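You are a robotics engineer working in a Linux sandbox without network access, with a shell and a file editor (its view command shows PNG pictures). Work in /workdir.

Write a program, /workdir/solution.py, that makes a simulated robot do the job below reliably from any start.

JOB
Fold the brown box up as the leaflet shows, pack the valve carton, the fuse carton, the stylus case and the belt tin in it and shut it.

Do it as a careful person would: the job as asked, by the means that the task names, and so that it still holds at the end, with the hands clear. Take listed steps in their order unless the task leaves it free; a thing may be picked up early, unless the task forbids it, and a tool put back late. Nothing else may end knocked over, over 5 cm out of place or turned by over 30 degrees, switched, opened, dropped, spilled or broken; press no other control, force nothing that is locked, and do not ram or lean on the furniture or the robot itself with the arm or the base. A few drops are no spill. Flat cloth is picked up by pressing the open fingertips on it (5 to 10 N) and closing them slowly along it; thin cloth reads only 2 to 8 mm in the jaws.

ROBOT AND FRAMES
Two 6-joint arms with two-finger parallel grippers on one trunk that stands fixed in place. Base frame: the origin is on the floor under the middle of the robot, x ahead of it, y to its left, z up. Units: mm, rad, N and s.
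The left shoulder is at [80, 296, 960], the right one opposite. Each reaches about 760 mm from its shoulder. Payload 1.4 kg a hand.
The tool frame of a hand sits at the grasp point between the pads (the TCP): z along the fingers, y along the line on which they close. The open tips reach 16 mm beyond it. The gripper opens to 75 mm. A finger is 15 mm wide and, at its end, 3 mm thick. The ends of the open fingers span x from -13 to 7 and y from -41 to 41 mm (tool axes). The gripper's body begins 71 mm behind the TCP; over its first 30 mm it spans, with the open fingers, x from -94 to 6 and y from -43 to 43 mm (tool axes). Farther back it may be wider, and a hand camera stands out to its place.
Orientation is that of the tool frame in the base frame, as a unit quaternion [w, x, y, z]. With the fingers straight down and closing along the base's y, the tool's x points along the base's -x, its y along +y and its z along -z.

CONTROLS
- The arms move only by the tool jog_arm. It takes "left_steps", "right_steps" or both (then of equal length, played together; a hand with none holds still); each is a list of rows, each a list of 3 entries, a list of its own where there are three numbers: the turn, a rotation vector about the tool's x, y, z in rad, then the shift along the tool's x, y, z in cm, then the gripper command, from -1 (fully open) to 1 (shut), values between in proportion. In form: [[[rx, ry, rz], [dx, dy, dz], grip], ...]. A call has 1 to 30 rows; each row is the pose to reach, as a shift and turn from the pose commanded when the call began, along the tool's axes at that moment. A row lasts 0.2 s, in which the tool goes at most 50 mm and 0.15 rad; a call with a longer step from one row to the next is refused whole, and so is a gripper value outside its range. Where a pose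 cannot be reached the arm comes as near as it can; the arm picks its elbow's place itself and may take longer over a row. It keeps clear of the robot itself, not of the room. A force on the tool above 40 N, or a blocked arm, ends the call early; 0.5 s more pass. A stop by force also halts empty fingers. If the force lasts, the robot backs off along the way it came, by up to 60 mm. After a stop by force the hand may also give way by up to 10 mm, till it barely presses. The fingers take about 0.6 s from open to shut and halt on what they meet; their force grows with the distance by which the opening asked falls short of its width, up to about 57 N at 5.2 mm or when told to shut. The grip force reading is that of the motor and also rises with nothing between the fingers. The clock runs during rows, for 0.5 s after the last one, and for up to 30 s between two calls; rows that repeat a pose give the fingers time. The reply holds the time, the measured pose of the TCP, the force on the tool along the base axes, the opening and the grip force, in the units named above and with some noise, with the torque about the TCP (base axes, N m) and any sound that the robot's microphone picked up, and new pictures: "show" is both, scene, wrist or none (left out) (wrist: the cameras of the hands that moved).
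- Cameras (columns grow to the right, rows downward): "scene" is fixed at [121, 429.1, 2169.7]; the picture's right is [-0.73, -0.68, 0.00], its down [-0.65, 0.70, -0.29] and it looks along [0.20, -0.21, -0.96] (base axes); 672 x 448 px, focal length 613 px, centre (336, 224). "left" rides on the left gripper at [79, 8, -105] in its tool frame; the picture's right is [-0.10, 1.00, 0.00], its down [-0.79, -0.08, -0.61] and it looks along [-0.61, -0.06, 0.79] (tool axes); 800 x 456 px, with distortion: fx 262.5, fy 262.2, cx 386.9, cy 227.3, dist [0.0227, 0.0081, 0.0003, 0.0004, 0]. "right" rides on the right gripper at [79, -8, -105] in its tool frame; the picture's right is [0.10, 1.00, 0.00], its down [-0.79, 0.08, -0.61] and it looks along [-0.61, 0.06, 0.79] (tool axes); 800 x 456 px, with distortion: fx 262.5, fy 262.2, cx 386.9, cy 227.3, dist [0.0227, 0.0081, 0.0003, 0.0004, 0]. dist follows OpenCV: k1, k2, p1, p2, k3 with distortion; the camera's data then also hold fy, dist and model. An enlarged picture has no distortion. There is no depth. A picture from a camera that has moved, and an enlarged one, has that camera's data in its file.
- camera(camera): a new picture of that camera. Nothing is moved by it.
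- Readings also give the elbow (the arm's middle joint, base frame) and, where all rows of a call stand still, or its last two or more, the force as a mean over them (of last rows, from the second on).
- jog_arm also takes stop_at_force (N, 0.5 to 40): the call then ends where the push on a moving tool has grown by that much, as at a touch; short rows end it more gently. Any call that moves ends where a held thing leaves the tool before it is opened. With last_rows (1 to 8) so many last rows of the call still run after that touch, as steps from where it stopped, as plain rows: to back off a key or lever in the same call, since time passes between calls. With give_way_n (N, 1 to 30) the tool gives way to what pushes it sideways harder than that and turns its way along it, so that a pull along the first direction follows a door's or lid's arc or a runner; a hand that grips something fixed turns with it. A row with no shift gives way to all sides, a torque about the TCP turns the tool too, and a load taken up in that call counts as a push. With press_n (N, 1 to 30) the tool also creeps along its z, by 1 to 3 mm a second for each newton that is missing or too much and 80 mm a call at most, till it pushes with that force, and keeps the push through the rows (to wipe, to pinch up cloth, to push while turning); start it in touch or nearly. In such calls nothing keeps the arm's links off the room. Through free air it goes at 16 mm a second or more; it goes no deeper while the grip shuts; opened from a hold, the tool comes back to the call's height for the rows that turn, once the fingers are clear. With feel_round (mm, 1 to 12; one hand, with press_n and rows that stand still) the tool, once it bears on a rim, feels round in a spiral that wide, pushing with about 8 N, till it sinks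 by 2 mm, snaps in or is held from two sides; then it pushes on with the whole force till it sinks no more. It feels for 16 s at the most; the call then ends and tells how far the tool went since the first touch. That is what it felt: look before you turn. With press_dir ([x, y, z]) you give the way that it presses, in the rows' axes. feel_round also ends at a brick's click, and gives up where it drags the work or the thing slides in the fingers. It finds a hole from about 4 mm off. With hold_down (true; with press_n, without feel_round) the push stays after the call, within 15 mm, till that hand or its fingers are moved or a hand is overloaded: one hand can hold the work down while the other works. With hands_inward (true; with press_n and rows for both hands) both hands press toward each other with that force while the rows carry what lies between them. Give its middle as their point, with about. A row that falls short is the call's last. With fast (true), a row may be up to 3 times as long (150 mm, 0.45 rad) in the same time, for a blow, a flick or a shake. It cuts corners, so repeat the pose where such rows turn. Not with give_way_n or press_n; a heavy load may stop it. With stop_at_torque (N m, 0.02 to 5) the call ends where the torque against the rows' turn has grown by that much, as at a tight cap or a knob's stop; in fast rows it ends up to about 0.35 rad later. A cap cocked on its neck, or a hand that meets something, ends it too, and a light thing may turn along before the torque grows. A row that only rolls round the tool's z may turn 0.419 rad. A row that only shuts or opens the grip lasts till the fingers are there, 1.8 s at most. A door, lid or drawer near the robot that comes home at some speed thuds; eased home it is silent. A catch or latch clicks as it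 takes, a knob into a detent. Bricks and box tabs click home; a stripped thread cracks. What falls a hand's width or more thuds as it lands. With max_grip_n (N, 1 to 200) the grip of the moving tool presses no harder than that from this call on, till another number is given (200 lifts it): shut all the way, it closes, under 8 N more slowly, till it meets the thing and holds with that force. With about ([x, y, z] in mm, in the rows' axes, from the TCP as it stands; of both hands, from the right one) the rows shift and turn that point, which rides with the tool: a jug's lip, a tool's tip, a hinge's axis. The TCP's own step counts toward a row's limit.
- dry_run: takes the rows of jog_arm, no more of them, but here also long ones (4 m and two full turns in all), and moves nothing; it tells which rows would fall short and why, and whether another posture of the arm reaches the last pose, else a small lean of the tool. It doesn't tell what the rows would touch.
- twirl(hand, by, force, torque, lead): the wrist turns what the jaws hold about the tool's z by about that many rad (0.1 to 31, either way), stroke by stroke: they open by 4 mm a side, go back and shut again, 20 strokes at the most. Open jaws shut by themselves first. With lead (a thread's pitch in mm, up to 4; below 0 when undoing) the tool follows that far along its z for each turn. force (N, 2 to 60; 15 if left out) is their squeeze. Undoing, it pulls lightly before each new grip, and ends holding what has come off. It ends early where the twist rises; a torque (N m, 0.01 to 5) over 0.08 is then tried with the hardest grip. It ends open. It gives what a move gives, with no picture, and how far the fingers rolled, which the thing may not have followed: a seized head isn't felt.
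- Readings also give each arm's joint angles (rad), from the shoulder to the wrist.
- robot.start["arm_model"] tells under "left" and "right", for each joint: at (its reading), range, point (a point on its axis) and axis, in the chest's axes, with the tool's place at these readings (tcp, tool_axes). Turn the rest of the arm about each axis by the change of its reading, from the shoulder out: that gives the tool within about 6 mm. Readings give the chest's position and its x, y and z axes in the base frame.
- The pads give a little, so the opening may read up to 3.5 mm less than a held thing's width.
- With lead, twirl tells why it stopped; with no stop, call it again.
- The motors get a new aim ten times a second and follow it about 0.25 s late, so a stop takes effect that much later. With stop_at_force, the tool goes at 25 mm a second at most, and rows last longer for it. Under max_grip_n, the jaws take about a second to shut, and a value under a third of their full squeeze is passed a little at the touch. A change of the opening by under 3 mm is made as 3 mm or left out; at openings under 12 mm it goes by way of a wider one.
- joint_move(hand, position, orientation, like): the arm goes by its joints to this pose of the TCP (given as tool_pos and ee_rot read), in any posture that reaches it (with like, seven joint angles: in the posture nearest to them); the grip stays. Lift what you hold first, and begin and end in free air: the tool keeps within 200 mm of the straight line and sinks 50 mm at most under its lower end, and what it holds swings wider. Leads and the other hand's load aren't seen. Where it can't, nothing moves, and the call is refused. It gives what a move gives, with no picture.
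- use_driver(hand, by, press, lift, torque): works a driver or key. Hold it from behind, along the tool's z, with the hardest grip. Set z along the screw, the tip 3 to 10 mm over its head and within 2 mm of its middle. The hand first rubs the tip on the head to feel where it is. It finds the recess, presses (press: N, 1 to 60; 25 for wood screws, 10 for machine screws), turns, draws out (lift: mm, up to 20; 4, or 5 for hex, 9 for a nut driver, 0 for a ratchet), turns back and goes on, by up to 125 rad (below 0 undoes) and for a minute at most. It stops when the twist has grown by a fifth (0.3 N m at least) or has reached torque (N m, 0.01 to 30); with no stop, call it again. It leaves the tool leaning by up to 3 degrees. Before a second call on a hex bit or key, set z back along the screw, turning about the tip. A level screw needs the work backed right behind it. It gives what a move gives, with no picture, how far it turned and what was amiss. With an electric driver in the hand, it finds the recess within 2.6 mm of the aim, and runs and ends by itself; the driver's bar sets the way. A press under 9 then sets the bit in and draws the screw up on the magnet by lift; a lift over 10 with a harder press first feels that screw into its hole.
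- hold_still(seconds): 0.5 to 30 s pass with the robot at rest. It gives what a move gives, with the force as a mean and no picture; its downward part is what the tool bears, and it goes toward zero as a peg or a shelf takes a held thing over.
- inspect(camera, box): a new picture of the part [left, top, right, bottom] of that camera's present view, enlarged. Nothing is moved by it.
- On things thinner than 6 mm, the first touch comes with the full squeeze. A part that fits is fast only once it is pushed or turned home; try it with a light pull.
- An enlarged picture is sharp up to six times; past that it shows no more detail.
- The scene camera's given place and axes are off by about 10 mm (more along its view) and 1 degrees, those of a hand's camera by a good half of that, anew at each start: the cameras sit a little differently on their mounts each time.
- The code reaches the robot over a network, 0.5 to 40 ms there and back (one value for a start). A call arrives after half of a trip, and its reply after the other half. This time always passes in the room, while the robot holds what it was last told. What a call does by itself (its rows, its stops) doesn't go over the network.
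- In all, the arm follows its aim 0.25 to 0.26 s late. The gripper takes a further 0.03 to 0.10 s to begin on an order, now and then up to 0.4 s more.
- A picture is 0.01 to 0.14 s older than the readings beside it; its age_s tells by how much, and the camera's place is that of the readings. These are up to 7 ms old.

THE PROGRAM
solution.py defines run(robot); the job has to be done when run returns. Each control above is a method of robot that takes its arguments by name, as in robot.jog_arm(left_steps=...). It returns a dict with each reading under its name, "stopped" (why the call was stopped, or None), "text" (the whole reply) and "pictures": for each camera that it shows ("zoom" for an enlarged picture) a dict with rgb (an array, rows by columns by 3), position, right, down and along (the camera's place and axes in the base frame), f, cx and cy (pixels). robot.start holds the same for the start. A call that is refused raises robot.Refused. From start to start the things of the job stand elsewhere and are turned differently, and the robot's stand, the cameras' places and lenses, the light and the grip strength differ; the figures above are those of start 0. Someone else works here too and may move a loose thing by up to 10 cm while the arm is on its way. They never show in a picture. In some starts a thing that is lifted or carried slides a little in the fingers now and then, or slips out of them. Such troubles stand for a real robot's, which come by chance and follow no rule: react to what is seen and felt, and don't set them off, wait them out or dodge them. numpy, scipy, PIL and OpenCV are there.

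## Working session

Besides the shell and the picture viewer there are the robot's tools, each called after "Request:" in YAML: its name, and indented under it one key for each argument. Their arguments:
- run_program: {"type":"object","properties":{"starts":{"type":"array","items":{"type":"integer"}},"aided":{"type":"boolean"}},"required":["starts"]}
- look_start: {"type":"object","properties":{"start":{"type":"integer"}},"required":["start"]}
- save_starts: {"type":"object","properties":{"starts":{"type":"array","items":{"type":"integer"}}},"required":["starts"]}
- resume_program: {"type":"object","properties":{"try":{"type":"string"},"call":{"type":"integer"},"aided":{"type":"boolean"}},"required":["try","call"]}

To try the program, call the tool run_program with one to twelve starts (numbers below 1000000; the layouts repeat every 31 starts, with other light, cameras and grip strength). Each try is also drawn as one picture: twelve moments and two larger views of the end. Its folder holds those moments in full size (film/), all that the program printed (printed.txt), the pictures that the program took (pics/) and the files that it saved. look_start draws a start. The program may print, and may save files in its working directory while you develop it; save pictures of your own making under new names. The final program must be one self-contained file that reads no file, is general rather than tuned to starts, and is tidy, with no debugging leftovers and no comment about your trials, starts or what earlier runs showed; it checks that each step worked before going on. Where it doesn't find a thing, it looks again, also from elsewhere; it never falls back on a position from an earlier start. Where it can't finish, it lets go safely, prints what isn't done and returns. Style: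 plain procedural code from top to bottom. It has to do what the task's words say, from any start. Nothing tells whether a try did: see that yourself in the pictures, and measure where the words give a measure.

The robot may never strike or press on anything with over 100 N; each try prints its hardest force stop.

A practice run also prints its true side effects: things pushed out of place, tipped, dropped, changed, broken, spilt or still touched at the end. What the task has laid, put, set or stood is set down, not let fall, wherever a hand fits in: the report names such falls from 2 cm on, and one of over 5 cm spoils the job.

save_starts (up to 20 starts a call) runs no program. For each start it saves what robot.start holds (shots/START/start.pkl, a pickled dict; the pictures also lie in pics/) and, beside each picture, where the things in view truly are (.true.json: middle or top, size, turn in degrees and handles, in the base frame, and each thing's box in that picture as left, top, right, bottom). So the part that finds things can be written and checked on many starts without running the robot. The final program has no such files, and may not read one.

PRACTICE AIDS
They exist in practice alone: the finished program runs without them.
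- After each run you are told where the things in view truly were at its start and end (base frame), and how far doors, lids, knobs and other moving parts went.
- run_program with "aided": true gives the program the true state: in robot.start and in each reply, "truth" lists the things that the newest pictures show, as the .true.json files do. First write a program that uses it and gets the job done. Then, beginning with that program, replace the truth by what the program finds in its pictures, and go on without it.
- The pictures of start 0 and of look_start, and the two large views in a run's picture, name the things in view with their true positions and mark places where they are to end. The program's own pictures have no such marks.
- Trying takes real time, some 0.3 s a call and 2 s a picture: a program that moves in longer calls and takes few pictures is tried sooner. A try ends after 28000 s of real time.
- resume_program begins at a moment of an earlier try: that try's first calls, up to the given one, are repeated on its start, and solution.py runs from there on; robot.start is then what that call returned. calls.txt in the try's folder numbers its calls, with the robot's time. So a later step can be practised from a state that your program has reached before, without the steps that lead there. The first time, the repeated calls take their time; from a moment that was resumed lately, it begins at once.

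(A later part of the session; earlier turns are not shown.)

```bash
cd /workdir && sed -n 195,248p src/f_fold.py && cat src/e_plan.py
```

```text
EARS = {'left front ear': (-1, -1), 'right front ear': (1, -1), 'right back ear': (1, 1), 'left back ear': (-1, 1)}
EAR_TOP, EAR_REST = 140, 68


def ear_grip(name, angle, side=84):
    """An ear, turned inward by angle, between the fingers, which come down along its side; that stands at the angle side."""
    x_sign, y_sign = EARS[name]
    up, inward = np.array([x_sign * cos(side), 0, sin(side)]), np.array([-x_sign * sin(side), 0, cos(side)])
    along = y_sign * Y * cos(angle) + inward * sin(angle)
    tips = np.array([96.5 * x_sign, 65.8 * y_sign, HALF_CARD]) + 23 * up + (32 if x_sign < 0 else 44) * along
    return pose(np.c_[x_sign * along, np.cross(-up, x_sign * along), -up], tips)


def at_ear(name, back):
    """The open jaws at an ear as it stands now, that far backed out."""
    return way(backed_out(ear_grip(name, np.clip(S.angles[name], 0, 80), S.angles[name.split()[0] + ' side'] + 2), back), 46, stride=12)


def fold_ear(name):
    """Places the hand by a picture from right above the ear, because it has to turn closely about the ear's crease."""
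    travel('left', at_ear(name, 42).pose, 46)
    see_box(view_of(snapshot('left')), [({}, {})])
    move('left', [at_ear(name, back) for back in (42, 0, 0)])
    clamp('left', 1, 5, name)
    S.turned.append(name)
    for start in (np.clip(S.angles[name], 0, 80), 80, 80):
        move('left', [way(ear_grip(name, angle)) for angle in [*np.arange(start, EAR_TOP, 6), EAR_TOP, EAR_TOP]])
        move('left', [way(ear_grip(name, angle)) for angle in np.arange(EAR_TOP, 79, -6)])
    leave_hold()
    S.angles[name] = 77


def fold_ears():
    """The right hand holds the blank down by its front end while the left one turns each ear inward."""
    open_ears = [name for name in EARS if S.angles[name] < EAR_REST]
    if not open_ears:
        return True
    paths = [point for name in open_ears
             for point in (at_ear(name, 42), at_ear(name, 0), *(way(ear_grip(name, angle), 30) for angle in (0, 70, EAR_TOP)))]
    holds = [(hand_pose([0, -158, 3.5], 180, lean, -80), worth) for lean, worth in ((45, 0), (38, -10))]
    T = arrange([plan(paths, [way(T, 0), way(raised(T, 30), 0)], [(0, -158)], worth, hold=T) for T, worth in holds]).hold
    travel('left', eased('left', S.box @ hand_pose([-60, 70, 110], 180)), frame=WORLD)
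    approach('right', raised(T, 30), 0)
    move('right', [way(raised(T, 8), stride=15), way(T, rows=3), way(T, force=-3 * Z, rows=2), way(T, force=-15 * Z, rows=3)])
    for name in open_ears:
        fold_ear(name)
    move('right', [way(T, rows=3), way(raised(T, 70))])
    look(doubtful={name: (0, 100) for name in open_ears})
    return all(S.angles[name] >= EAR_REST for name in EARS)


# ---------------------------------------------------------------- the front wall

# ---------------------------------------------------------------- keeping track of the box, and placing it for a step

PLACES = np.mgrid[250:581:12, -20:421:12, -80:61:7].reshape(3, -1).T.astype(float)
BALANCE = [(-22, 25), (22, 25), (-22, 85), (22, 85)]
AMPLE = 26.0
LOCKED = {'front wall': 89.5, 'wall top': 80, 'inner wall': 99, 'left side': 88.6, 'right side': 88.6, 'left front ear': 89.6,
          'right front ear': 89.6}


def box_corners():
    frames = panel_frames(S.angles)
    return np.vstack([moved(frame, np.c_[panel.outline, np.full(len(panel.outline), HALF_CARD)])
                      for frame, panel in zip(frames, PANELS.values())])


def clear_height():
    return max(95, box_corners()[:, 2].max() + 45)


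def match_box(view, given, doubtful, reach, swing, step):
    """The fit of the box to a view, after a search for its pose and for the angles of the doubtful panels."""
    box, angles = search_pose(view, S.box, given, reach, swing, step), dict(given)
    slack = {name: 10 if name in doubtful else 4 for name in angles
             if name in doubtful or (angles[name] > 3 and angles[name] != LOCKED.get(name))}
    box = fit_box(view, box, angles, {}, [10, 10, 3, 0.5, 0.5, 3], (8, 5)).box
    for name, (low, high) in doubtful.items():
        angles[name] = search_angle(view, box, angles, name, low, high)
    fit = fit_box(view, box, angles, slack, [10, 10, 3, 0.5, 0.5, 3], (7, 5, 4, 3, 3))
    fit.angles = {name: fit.angles[name] if fit.doubt.get(name, 9) < 3 else given[name] for name in given}
    fit.unsure = {name: span for name, span in doubtful.items() if fit.doubt[name] >= 3}
    return fit


def see_box(view, guesses):
    """The best fit of the box to a view, whose pose and angles are then taken on; None if none is good."""
    fits = []
    for search, enough in (((16, 4, 4), 0.68), ((130, 40, 8), 0.52)):
        fits += [match_box(view, {**S.angles, **angles}, ranges, *search) for angles, ranges in guesses]
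        fit = max(fits, key=lambda fit: fit.match * fit.support ** 0.15)
        if fit.match > enough and fit.support > (20 if fit.match > 0.75 else 35) and fit.place_doubt < 1.8:
            S.box, S.angles = on_table(*planar(fit.box)), fit.angles
            return fit
    return None


def look_from(postures, focus, guesses):
    """Looks at the box from one posture after another until no angle is left in doubt; tells if it was made out."""
    placed = False
    for roll, extra in postures:
        T = viewpoint('left', moved(S.box, [*focus, 0]), roll, height=max(160, clear_height() + 10) + extra)
        if T is None:
            continue
        travel('left', T, OPEN, frame=WORLD)
        fit = see_box(view_of(snapshot('left')), guesses)
        if fit:
            guesses, placed = [({}, fit.unsure)], True
            if not fit.unsure:
                break
    return placed


def look(focus=(0, 20), doubtful=None, guesses=None, postures=()):
    """Finds the box's pose and its panels' angles anew with the left hand's camera: where it was, or else anywhere.

    doubtful gives a range for each angle that may have changed much. guesses, where the box may be in one of several
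    states, gives for each its angles and its doubtful ones. The postures named are tried before the usual ones.
    """
    guesses, last = guesses or [({}, doubtful or {})], S.box
    park('right')
    if look_from(postures, focus, guesses) or look_from([(0, 0), (65, 20), (-65, 20), (0, 90), (40, 100)], focus, guesses):
        return
    for y, twist in ((y, twist) for twist in (0, 45, -45) for y in (220, 400, 40)):
        S.box = on_table(410, y, planar(last)[2] + twist)
        if look_from([(twist, 100)], focus, guesses):
            look_from([(0, 0)], focus, guesses)
            return
    S.box = last
    raise Setback('the box was not made out')


def approach(hand, goal, gap, height=None):
    """Travels to a pose over the box; if the picture from there leaves its place in doubt, the box is looked at anew."""
    def has_moved(box):
        return steps_needed(expected, box @ goal, 12, 0.08) > 1

    expected = S.box @ goal
    travel(hand, goal, gap, height)
    fit = match_box(view_of(snapshot(hand)), S.angles, {}, 12, 4, 4)
    if fit.match < 0.5 or has_moved(fit.box):
        look()
        if has_moved(S.box):
            raise Setback('the box has been moved')
        if hand == 'right':
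            park('left')
        travel(hand, goal, gap, height)


def room_round(T, gap, held=None):
    """How far a hand at T, in the box frame, keeps from the edges of all panels but a held one and what that carries."""
    frames = panel_frames(S.angles)[EDGES.panel]
    points = moved(inverse(T), np.einsum('nij,nj->ni', frames[:, :3, :3], EDGES.point) + frames[:, :3, 3])
    points = points[~CARRIES[NAMES.index(held)][EDGES.panel]] if held else points
    one, other, *body = hand_parts(gap)
    hulls = [ConvexHull(part).equations for part in [np.vstack([one, other]), *body]]
    return min((points @ planes[:, :3].T + planes[:, 3]).max(1).min() for planes in hulls)


def off_fixtures(points):
    """How far points keep from the leaflet and from the robot's stand and shoulders."""
    x, y, height = np.moveaxis(points - TABLE * Z, -1, 0)
    return np.min([lookup(S.from_leaflet, map_cell(points)) - 12, np.maximum(x - 172, height - 140),
                   np.hypot(x - 60, abs(y) - 300) - 95], 0).min(-1)


def clearance(points):
    """How far points keep from those, and from the board and the things on it."""
    board, height = lookup(S.from_board, map_cell(points)), points[..., 2] - TABLE
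    off_board = np.minimum(np.maximum(board - 3, 3 * (height - 13)), np.maximum(board + 22, 3 * (height - 32)))
    return np.minimum(off_board.min(-1), off_fixtures(points))


def placed_at(boxes, points):
    return np.asarray(points, float) @ np.swapaxes(boxes[:, :3, :3], 1, 2) + boxes[:, None, :3, 3]


def footing(boxes, rests):
    """How far within the table's edges these points of the box are."""
    points = placed_at(boxes, [(x, y, 0) for x, y in rests])
    return np.minimum(points[..., 0] - S.near_edge, S.left_edge - points[..., 1]).min(-1) - 6


def leeway(boxes, hand, point):
    """The margin that a waypoint has at each of these poses of the box, of reach and of clearance, in mm."""
    T = boxes @ point.pose
    corners = np.vstack(hand_parts(point.gap or 0)[:3] + [CAMERA])
    return np.minimum(200 * (joints_for(hand, T)[1] - 0.02), clearance(placed_at(T, corners)))


def plan(left=(), right=(), rests=(), worth=0, **choices):
    """What a step asks of the box's place: the hands' waypoints, and the points that must lie on the table."""
    return SimpleNamespace(ways=[('left', point) for point in left] + [('right', point) for point in right],
                           rests=BALANCE + list(rests), worth=worth, **choices)


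def margins(places, wish):
    """The least margin of a wish at each place; it is rated small where the step has had setbacks again and again."""
    boxes = on_table(*places.T)
    margin = np.minimum(footing(boxes, wish.rests), AMPLE)
    alive = np.flatnonzero(margin > -15)
    margin[alive] = np.minimum(margin[alive], clearance(placed_at(boxes[alive], box_corners())) + 4)
    for hand, point in wish.ways:
        alive = alive[margin[alive] > -15]
        margin[alive] = np.minimum(margin[alive], leeway(boxes[alive], hand, point))
    for x, y, _ in S.unlucky[1:]:
        margin = np.where(np.hypot(places[:, 0] - x, places[:, 1] - y) < 25, np.minimum(margin, 6), margin)
    return margin


def best_place(wishes, turnable):
    """The wish and the place for the box that leave the widest margin for the shortest way."""
    here = planar(S.box)
    far, twist = np.hypot(*(PLACES - here)[:, :2].T), abs(PLACES[:, 2] - here[2])
    keep = turnable | (twist < 3.6 + 0.08 * far)
    places, cost = PLACES[keep], (far / 30 + twist / 10 + abs(PLACES[:, 2] + 10) / 8)[keep]
    corners = box_corners()
    tightest = min(3, clearance(placed_at(S.box[None], corners))[0] - 1)
    best = (-np.inf, None, None, None)
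    for wish in wishes:
        if wish.worth + AMPLE > best[0]:
            margin = margins(places, wish)
            score = np.where(margin > -15, margin - cost + wish.worth, -np.inf)
            for index in np.argsort(-score)[:200]:
                on_the_way = on_table(*(here + np.outer([0.2, 0.4, 0.6, 0.8], places[index] - here)).T)
                if score[index] > best[0] and clearance(placed_at(on_the_way, corners)).min() > tightest:
                    best = (score[index], wish, places[index], margin[index])
    return best[1:]


def stations_to(place, share, stride):
    """The box's poses on that share of the way to a place."""
    here = planar(S.box)
    goal = here + share * (place - here)
    count = 1 + int(max(np.hypot(*(goal - here)[:2]) / stride, abs(goal - here)[2] / (stride / 4.5)))
    return on_table(*np.linspace(here, goal, count + 1).T)


def slide_to(place, T, share):
    """With the left hand holding the box at T, takes the box that share of the way to a place."""
    stations = stations_to(place, share, 18)
    move('left', [way(box @ T) for box in [*stations, stations[-1]]], frame=WORLD)
    S.box = stations[-1]


def drag_to(place, T, share):
    """With the left hand's fingertips pressed on the flat box at T, drags it that share of the way to a place."""
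    stations = inverse(S.box) @ stations_to(place, share, 30)
    approach('left', backed_out(T, 42), OPEN)
    move('left', [way(raised(T, 6), stride=10), way(T, rows=2), way(T, force=-8 * Z, rows=4)])
    follow('left', [(way(box @ T, force=-8 * Z), unit(stations[-1][:3, 3])) for box in stations[1:]], 4, 10)
    move('left', [way(stations[-1] @ T, rows=4), way(raised(stations[-1] @ T, 30))])
    S.box = S.box @ stations[-1]


def reachable_share(hand, place, points):
    """How much of the way to a place the hand can follow the box, and its least margin on that stretch."""
    here, shares = planar(S.box), np.linspace(0, 1, 11)
    boxes = on_table(*(here + np.outer(shares, place - here)).T)
    margin = np.minimum.accumulate(np.min([leeway(boxes, hand, point) for point in points], 0))
    return (shares[margin > 0][-1], margin[margin > 0][-1]) if margin[0] > 0 else (0, 0)


def side_grip(name, angle, y=0, camera_side=90, slant=0):
    """A side between the fingers, when it stands at this angle."""
    side = PANELS[name]
    return turn(side.axis, angle - 90, side.crease) @ slanted(hand_pose([side.crease[0], y, 23], camera_side), slant)


def take_hold(T, gap, least, most, what):
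    """The left hand takes a panel at T, with the jaws that wide open before."""
    approach('left', backed_out(T, 42), gap)
    move('left', [way(T, stride=12), way(T)])
    clamp('left', least, most, what)


def leave_hold(length=45):
    let_go('left', 30)
    move('left', [way(backed_out(aim('left'), length), stride=15)])


def move_box(place):
    """Takes the box to a place or toward it, by a side that is up or by pressing on its floor; tells if it could."""
    park('right')
    uncovered = S.angles['back wall'] + S.angles['lid'] < 125
    sides = [name for name in ('left side', 'right side') if S.angles[name] > 55 and uncovered]
    grips = [(side_grip(name, S.angles[name], y, side, slant), 32, name) for slant in (0, 20, -15) for name in sides
             for side, y in ((90, -15), (270, 0))]
    if not S.packed:
        grips += [(hand_pose([0, 10, 2.8], 180, lean, 180) @ turn(Z, roll), OPEN, None) for lean in (0, 15, 30) for roll in (0, 90)]
    best = (0, -np.inf)
    for rank, (T, gap, side) in enumerate(grips):
        if min(room_round(backed_out(T, back), gap, side) for back in (0, 42)) > 4:
            share, margin = reachable_share('left', place, [way(T, gap), way(backed_out(T, 45), gap)])
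            best = max(best, (share * (1 if side else 0.6), min(margin, AMPLE) - rank, share, T, side), key=lambda option: option[:2])
    if best[0] == 0:
        return False
    share, T, side = best[2:]
    if side:
        take_hold(T, 32, 1, 5, side)
        slide_to(place, T, share)
        leave_hold()
    else:
        drag_to(place, T, share)
    return True


def arrange(wishes, focus=(0, 20), held=None):
    """Gets the box to a place where one of the wishes can be met, and gives that wish; held is a waypoint that holds it."""
    enough = 14
    for _ in range(4):
        here = [margins(planar(S.box)[None], wish)[0] for wish in wishes]
        chosen = max(range(len(wishes)), key=lambda k: here[k] + wishes[k].worth * (here[k] > 4) - 99 * (here[k] <= 4))
        if here[chosen] + wishes[chosen].worth >= enough:
            return wishes[chosen]
        wish, place, margin = best_place(wishes, held is not None or S.angles['left side'] > 55)
        if wish is None or margin + wish.worth < here[chosen] + wishes[chosen].worth + 5:
            break
        if here[chosen] > 0 and (abs(place - planar(S.box)) < [8, 8, 3]).all():
            break
        enough = min(8, margin / 2) + wish.worth
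        if held:
            slide_to(place, held.pose, reachable_share('left', place, [held])[0])
        elif move_box(place):
            look(focus=focus)
        else:
            break
    if here[chosen] < -6:
        raise Setback('there is no room for the next step')
    return wishes[chosen]
```

```bash
cd /workdir && cat src/a_kin.py src/b_move.py
```

```text
"""Folds a flat mailer box, packs four things in it and shuts it.

Lengths are in mm, forces in N, and angles in degrees except for the arms' joints. The pose of a hand is that of the
middle between its fingertips. The box frame lies on the table under the middle of the box's floor, with +y toward the
lid and +x toward the side called right.
"""
import re
from itertools import product
from types import SimpleNamespace

import cv2
import numpy as np
from scipy.optimize import least_squares
from scipy.spatial import ConvexHull
from scipy.spatial.transform import Rotation

S = SimpleNamespace()
X, Y, Z = np.eye(3)
ZERO = np.zeros(3)
TABLE = 740.0


class Setback(Exception):
    """A step did not go as meant; the caller lets go, looks again and tries anew."""


# ---------------------------------------------------------------- geometry

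def sin(angle):
    return np.sin(np.radians(angle))


def cos(angle):
    return np.cos(np.radians(angle))


def atan2(y, x):
    return np.degrees(np.arctan2(y, x))


def unit(vector):
    return vector / np.maximum(np.linalg.norm(vector, axis=-1, keepdims=True), 1e-9)


def heading(azimuth):
    return np.array([cos(azimuth), sin(azimuth), 0.0])


def pose(rotation, place=ZERO):
    T = np.eye(4)
    T[:3, :3], T[:3, 3] = rotation, place
    return T


def shift(vector):
    return pose(np.eye(3), vector)


def raised(T, height):
    return shift(Z * height) @ T


def spin(vector):
    return cv2.Rodrigues(np.asarray(vector, float))[0]


def spin_of(rotation):
    return Rotation.from_matrix(rotation).as_rotvec()


def turn(axis, angle, point=ZERO):
    """The motion that turns by angle about the axis through point."""
    R = spin(np.asarray(axis, float) * np.radians(angle))
    return pose(R, point - R @ point)


def inverse(T):
    return pose(T[:3, :3].T, -T[:3, :3].T @ T[:3, 3])


def moved(T, points):
    return np.asarray(points, float) @ T[:3, :3].T + T[:3, 3]


def between(A, B, share):
    R = A[:3, :3] @ spin(share * spin_of(A[:3, :3].T @ B[:3, :3]))
    return pose(R, A[:3, 3] + share * (B[:3, 3] - A[:3, 3]))


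def steps_needed(A, B, length, angle=0.12):
    far = np.linalg.norm(B[:3, 3] - A[:3, 3]) / length
    round_ = np.linalg.norm(spin_of(A[:3, :3].T @ B[:3, :3])) / angle
    return max(1, int(np.ceil(max(far, round_))))


def ramp(count, *ranges):
    """count even steps through each (first, last) pair, without the first values."""
    return list(zip(*[np.linspace(a, b, count + 1)[1:] for a, b in ranges]))


def on_table(x, y, yaw):
    """The pose, or the array of poses, of something that lies flat on the table."""
    T = np.zeros(np.shape(x) + (4, 4))
    T[..., 0, 0] = T[..., 1, 1] = cos(yaw)
    T[..., 1, 0], T[..., 0, 1] = sin(yaw), -sin(yaw)
    T[..., 0, 3], T[..., 1, 3], T[..., 2, 3] = x, y, TABLE
    T[..., 2, 2] = T[..., 3, 3] = 1
    return T


def planar(T):
    return np.array([T[0, 3], T[1, 3], atan2(T[1, 0], T[0, 0])])


def hand_pose(place, camera_side, lean=0.0, toward=0.0):
    """Fingers down at place, the camera at the azimuth camera_side, the hand leaning toward another azimuth."""
    R = turn(heading(toward + 90), lean) @ turn(Z, camera_side) @ turn(X, 180)
    return pose(R[:3, :3], place)


def slanted(T, slant):
    """The hand leaning toward its camera, the lower corner of the fingertips at the height of their former end."""
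    return T @ turn(Y, -slant) @ shift([0, 0, -6 * abs(np.tan(np.radians(slant)))])


# ---------------------------------------------------------------- the arms

HANDS = ('left', 'right')
SIDE = {'left': 1, 'right': -1}
OTHER = {'left': 'right', 'right': 'left'}
SHOULDER = {hand: np.array([60, 300 * SIDE[hand], 960.4]) for hand in HANDS}
UPPER_ARM, FOREARM, FOREARM_BEND, WRIST_LINK = 263.9, 252.2, 0.240, 74.6
WRIST_TO_TIPS = np.array([43.9, 0, 182.0])
TCP_TO_TIPS = shift([0, 0, 16])
JOINTS = [0, 1, 3, 4, 5, 6]
LOWEST = np.array([-2.583, -1.536, 0.035, -1.536, 0.035, -2.059])
HIGHEST = np.array([3.019, 2.059, 3.054, 1.536, 3.107, 2.059])
STIFFNESS = np.array([80, 80, 80, 18, 11, 11.0]) * 1000
FRICTION_LAG = np.radians([0.15, 0.42, 0.42, 0.42, 0.3, 0.22])


def linkage(hand, q):
    """The pose of the fingertips, and a point on the axis and the axis of each joint."""
    side = SIDE[hand]
    swing = spin(-side * q[0] * Z)
    shoulder = SHOULDER[hand] + 20 * swing[:, 0]
    elbow = shoulder + UPPER_ARM * swing @ spin(q[1] * Y)[:, 2]
    wrist = elbow + FOREARM * swing @ spin((q[1] + q[2] - FOREARM_BEND) * Y)[:, 2]
    pitched = swing @ spin((q[1] + q[2] + q[3]) * Y)
    knuckle = wrist + WRIST_LINK * pitched[:, 2]
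    R = pitched @ spin(-side * (q[4] - np.pi / 2) * X) @ spin(-side * q[5] * Z)
    points = np.array([SHOULDER[hand], shoulder, elbow, wrist, knuckle, knuckle])
    axes = np.array([-side * Z, swing[:, 1], swing[:, 1], swing[:, 1], -side * pitched[:, 0], -side * R[:, 2]])
    return pose(R, knuckle + R @ WRIST_TO_TIPS), points, axes


def as_read(hand, q):
    return linkage(hand, q)[0]


def tips_at(hand, q, errors=None):
    """Where the fingertips truly are at these readings; errors holds the joints' offsets and a shift of the whole."""
    errors = S.errors[hand] if errors is None else errors
    return shift(errors[6:9]) @ as_read(hand, q + np.radians(errors[:6]))


def jacobian(hand, q, at):
    """How a point on the hand moves with each joint, a row to a joint."""
    T, points, axes = linkage(hand, q + np.radians(S.errors[hand][:6]))
    return np.cross(axes, moved(T, at) - points)


def solve_arm(hand, T):
    """The joint angles that give a pose or an array of poses, and how far the elbow is stretched (1: straight)."""
    side, R = SIDE[hand], T[..., :3, :3]
    wx, wy, wz = np.moveaxis(T[..., :3, 3] - R @ WRIST_TO_TIPS - SHOULDER[hand], -1, 0)
    swing = np.arctan2(wy, wx)
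    c, s = np.cos(swing)[..., None], np.sin(swing)[..., None]
    out, across, up = c * R[..., 0, :] + s * R[..., 1, :], c * R[..., 1, :] - s * R[..., 0, :], R[..., 2, :]
    pitch = np.arctan2(out[..., 2], up[..., 2]) % (2 * np.pi)
    tilt = -np.arcsin(np.clip(across[..., 2], -1, 1))
    ahead = np.cos(pitch) * out[..., 0] - np.sin(pitch) * up[..., 0]
    along = np.sin(pitch) * out[..., 0] + np.cos(pitch) * up[..., 0]
    roll = np.arctan2(np.cos(tilt) * across[..., 0] + np.sin(tilt) * along, ahead)
    far, high = np.hypot(wx, wy) - 20 - WRIST_LINK * np.sin(pitch), wz - WRIST_LINK * np.cos(pitch)
    stretch = (far ** 2 + high ** 2 - UPPER_ARM ** 2 - FOREARM ** 2) / (2 * UPPER_ARM * FOREARM)
    bend = np.arccos(np.clip(stretch, -1, 1))
    lift = np.arctan2(far, high) - np.arctan2(FOREARM * np.sin(bend), UPPER_ARM + FOREARM * np.cos(bend))
    elbow = bend + FOREARM_BEND
    q = np.stack([-side * swing, lift, elbow, pitch - lift - elbow, np.pi / 2 - side * tilt, -side * roll], -1)
    return q, stretch


def joints_for(hand, T):
    """The readings at which the fingertips truly are at T, and the room left to the nearest limit (below 0: none)."""
    q, stretch = solve_arm(hand, shift(-S.errors[hand][6:9]) @ T)
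    q = q - np.radians(S.errors[hand][:6])
    return q, np.minimum(np.minimum(q - LOWEST, HIGHEST - q).min(-1), 2 * (1 - stretch) - 0.06)


def finger_corners(gap, sign):
    """The hull of one finger in the hand's frame."""
    sections = [(0, -6, 2.3), (-26, -29, 7), (-46, -46, 17), (-70, -88, 32)]
    corners = [(x, sign * (gap / 2 + y), z) for z, back, thick in sections for x in (6, back) for y in (0, thick)]
    return np.array(corners, float)


def block(xs, ys, zs):
    return np.array([(x, y, z) for x in xs for y in ys for z in zs], float)


PALM = block((-95, 8), (-60, 60), (-84, -130))
WRIST = block((-80, -8), (-36, 36), (-130, -260))
CAMERA = block((0, 100), (-28, 28), (-105, -150))


def hand_parts(gap):
    return [finger_corners(gap, 1), finger_corners(gap, -1), PALM, WRIST, CAMERA]


# ---------------------------------------------------------------- moving

WORLD = np.eye(4)
OPEN, GENTLE, FIRM = 75.0, 20, 45


def way(T, gap=None, force=ZERO, at=ZERO, rows=1, stride=30):
    """A waypoint: a pose, the opening, the force put on the work and where on the hand it acts, and the pace."""
    return SimpleNamespace(pose=T, gap=gap, force=np.asarray(force, float), at=np.asarray(at, float), rows=rows,
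                           stride=stride)


def ask(control, **arguments):
    try:
        reply = getattr(S.robot, control)(**arguments)
    except S.robot.Refused as refusal:
        raise Setback(f'{control} was refused: {refusal}')
    if 'left_tool_pos' in reply:
        S.reading = reply
    S.heard += str(reply.get('heard', ''))
    return reply


def read_pose(hand):
    rotation = Rotation.from_quat(np.roll(S.reading[hand + '_ee_rot'], -1)).as_matrix()
    return pose(rotation, S.reading[hand + '_tool_pos']) @ TCP_TO_TIPS


def read_joints(hand):
    return solve_arm(hand, read_pose(hand))[0]


def true_pose(hand):
    return tips_at(hand, read_joints(hand))


def opening(hand):
    return S.reading[hand + '_finger_gap']


def squeeze(hand):
    return S.reading[hand + '_gripper_force']


def aim(hand):
    """The pose last aimed at, in the box frame."""
    return inverse(S.box) @ S.aim[hand].pose


def take_over(hand, gap):
    """After a stop, the arm holds the pose that it has got to."""
    S.command[hand], S.joints[hand] = read_pose(hand), read_joints(hand)
    S.aim[hand], S.lag[hand] = way(true_pose(hand), gap), np.zeros(6)


def command_for(hand, T, force, at):
    """The pose to command so that the soft arm, with its offsets and its friction, is at T and pushes with force."""
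    q, room = joints_for(hand, T)
    if room < -0.02:
        raise Setback(f'the {hand} arm does not reach {np.round(T[:3, 3])}')
    S.lag[hand] = np.clip(S.lag[hand] + (q - S.joints[hand]) * FRICTION_LAG / FRICTION_LAG[0], -FRICTION_LAG, FRICTION_LAG)
    S.joints[hand] = q
    bend = jacobian(hand, q, at) @ force / STIFFNESS
    bend *= min(1, 92 / (1e-6 + np.linalg.norm(bend @ jacobian(hand, q, ZERO))))
    return as_read(hand, np.clip(q + S.lag[hand] + bend, LOWEST + 0.003, HIGHEST - 0.003))


def rows_for(hand, waypoints, frame):
    rows = []
    for point in waypoints:
        start = S.aim[hand]
        end = way(frame @ point.pose, start.gap if point.gap is None else point.gap, frame[:3, :3] @ point.force, point.at)
        count = max(point.rows, steps_needed(start.pose, end.pose, point.stride))
        for share in np.arange(1, count + 1) / count:
            target = command_for(hand, between(start.pose, end.pose, share), start.force + share * (end.force - start.force),
                                 start.at + share * (end.at - start.at))
            rows.append((target, start.gap + share * (end.gap - start.gap)))
        S.aim[hand] = end
    return rows


def send(rows, grip):
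    """Sends as many of the rows (a pose and a gap for each hand) as fit in a call; tells how many were carried out."""
    steps, served = {hand: [] for hand in rows[0]}, []
    origin = {hand: TCP_TO_TIPS @ inverse(S.command[hand]) for hand in steps}
    for index, row in enumerate(rows):
        parts = max(steps_needed(S.command[hand], T, 44, 0.14) for hand, (T, _) in row.items())
        if len(served) + parts > 30:
            break
        for hand, (T, gap) in row.items():
            for part in range(1, parts + 1):
                change = origin[hand] @ between(S.command[hand], T, part / parts) @ inverse(TCP_TO_TIPS)
                steps[hand].append([spin_of(change[:3, :3]).tolist(), (change[:3, 3] / 10).tolist(),
                                    float(np.clip(1 - 2 * gap / OPEN, -1, 1))])
            S.command[hand] = T
        served += [index] * parts
    reply = ask('jog_arm', max_grip_n=grip if S.carrying is None else GENTLE, **{hand + '_steps': own for hand, own in steps.items()})
    trouble = reply['stopped'] or ' '.join(str(text) for key, text in reply.items() if 'out of reach' in key)
    if not trouble:
        return served[-1] + 1
    for hand in HANDS if reply['stopped'] else steps:
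        S.command[hand] = read_pose(hand)
        S.adrift.add(hand)
    row = re.search(r'row (\d+)', trouble)
    if 'left the tool' in trouble and S.carrying is None:
        return served[min(int(row[1]), len(served)) - 1 if row else -1]
    for hand in S.adrift:
        take_over(hand, S.aim[hand].gap)
    raise Setback(f'a move ended early: {trouble}')


def play(left=None, right=None, frame=None, grip=200):
    """Takes one hand or both through waypoints, in the box frame unless another is named; a row stopped twice is passed."""
    frame = S.box if frame is None else frame
    before = dict(S.aim)
    try:
        own = {hand: rows_for(hand, points, frame) for hand, points in zip(HANDS, (left, right)) if points}
    except Setback:
        S.aim = before
        raise
    rows = [{hand: own[hand][min(index, len(own[hand]) - 1)] for hand in own} for index in range(max(map(len, own.values())))]
    stalled = False
    while rows:
        done = send(rows, grip)
        rows, stalled = rows[max(done, stalled):], not done


def move(hand, waypoints, **options):
    play(**{hand: waypoints}, **options)


def outward(hand, place):
    """The azimuth from the shoulder to a place."""
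    return atan2(place[1] - SHOULDER[hand][1], place[0] - SHOULDER[hand][0])


def eased(hand, T):
    """The pose T, leaning toward the shoulder or away from it as little as the arm needs; or the nearest in reach."""
    axis = heading(outward(hand, T[:3, 3]) + 90)
    for lean in (0, -5, 5, -10, 10, -15, 15, -20, 20, -30, 30, -40, -50):
        leaning = turn(axis, lean, T[:3, 3]) @ T
        if joints_for(hand, leaning)[1] > 0.06:
            return leaning
    bent = np.maximum(LOWEST + 0.04, [-9, -9, FOREARM_BEND + 0.3, -9, -9, -9])
    return tips_at(hand, np.clip(joints_for(hand, T)[0], bent, HIGHEST - 0.04))


def at_height(hand, T, height):
    return eased(hand, raised(T, max(0, TABLE + height - T[2, 3])))


def travel(hand, goal, gap=None, height=None, frame=None):
    """Up to a clear height, over to above the goal by the joints, and down to the goal."""
    goal, height = (S.box if frame is None else frame) @ goal, height or clear_height()
    first, last = at_height(hand, S.aim[hand].pose, height), at_height(hand, goal, height)
    q_first, q_last = joints_for(hand, first)[0], joints_for(hand, last)[0]
    count = int(abs(q_last - q_first).max() / 0.3) + 1
    over = [tips_at(hand, q_first + (q_last - q_first) * k / count) for k in range(1, count + 1)]
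    path = [way(first)] + [way(at_height(hand, T, height - 5), gap, stride=40) for T in over] + [way(goal), way(goal)]
    move(hand, path, frame=WORLD)


def rest_pose(hand):
    return hand_pose([250, 420 * SIDE[hand], TABLE + 220], 180)


def anchor(hand, T):
    """Goes to T in free air by an absolute move, after which the pose commanded is known exactly."""
    q = joints_for(hand, T)[0]
    target = as_read(hand, q)
    tcp = target @ inverse(TCP_TO_TIPS)
    ask('joint_move', hand=hand, position=tcp[:3, 3].tolist(), like=np.insert(q, 2, 0).tolist(),
        orientation=np.roll(Rotation.from_matrix(tcp[:3, :3]).as_quat(), 1).tolist())
    S.command[hand], S.joints[hand], S.aim[hand] = target, q, way(T, S.aim[hand].gap)
    S.lag[hand] = np.zeros(6)
    S.adrift.discard(hand)


def park(hand):
    if np.linalg.norm(S.aim[hand].pose[:3, 3] - rest_pose(hand)[:3, 3]) > 20:
        travel(hand, rest_pose(hand), OPEN, max(130, clear_height()), WORLD)
    if hand in S.adrift:
        anchor(hand, rest_pose(hand))


def set_jaws(hand, gap, rows=3, **options):
    move(hand, [way(aim(hand), gap), way(aim(hand), rows=rows)], **options)


def clamp(hand, least, most, what):
    """Shuts the jaws, by force if they halt softly, and makes sure that they hold something between least and most thick."""
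    if np.linalg.norm((true_pose(hand) - S.aim[hand].pose)[:3, 3]) > 14:
        raise Setback(f'the {hand} hand met something on its way to the {what}')
    set_jaws(hand, 0)
    if squeeze(hand) < 14:
        set_jaws(hand, 0, 6, grip=FIRM)
    if not least <= opening(hand) <= most:
        raise Setback(f'the {hand} hand did not get hold of the {what}')


def let_go(hand, gap):
    set_jaws(hand, gap, 2)
    if opening(hand) < gap - 5:
        set_jaws(hand, gap + 5, 6)
    if opening(hand) < gap - 5:
        raise Setback(f'the {hand} hand did not open')


def follow(hand, steps, force, most):
    """Takes a hand through (waypoint, direction) steps, pushing harder that way until its fingertip keeps up."""
    for point, direction in steps:
        for _ in range(4):
            move(hand, [way(point.pose, point.gap, point.force + force * direction, point.at, rows=2)])
            push = S.box[:3, :3] @ direction
            behind = (moved(S.aim[hand].pose, point.at) - moved(true_pose(hand), point.at)) @ push
            levers = jacobian(hand, S.joints[hand], point.at) @ push
            force = float(np.clip(force + 0.7 * behind / (levers @ (levers / STIFFNESS)), 0, most))
            if behind < 5 or force >= most:
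                break
    return force


def backed_out(T, length):
    return T @ shift([0, 0, -length])
```

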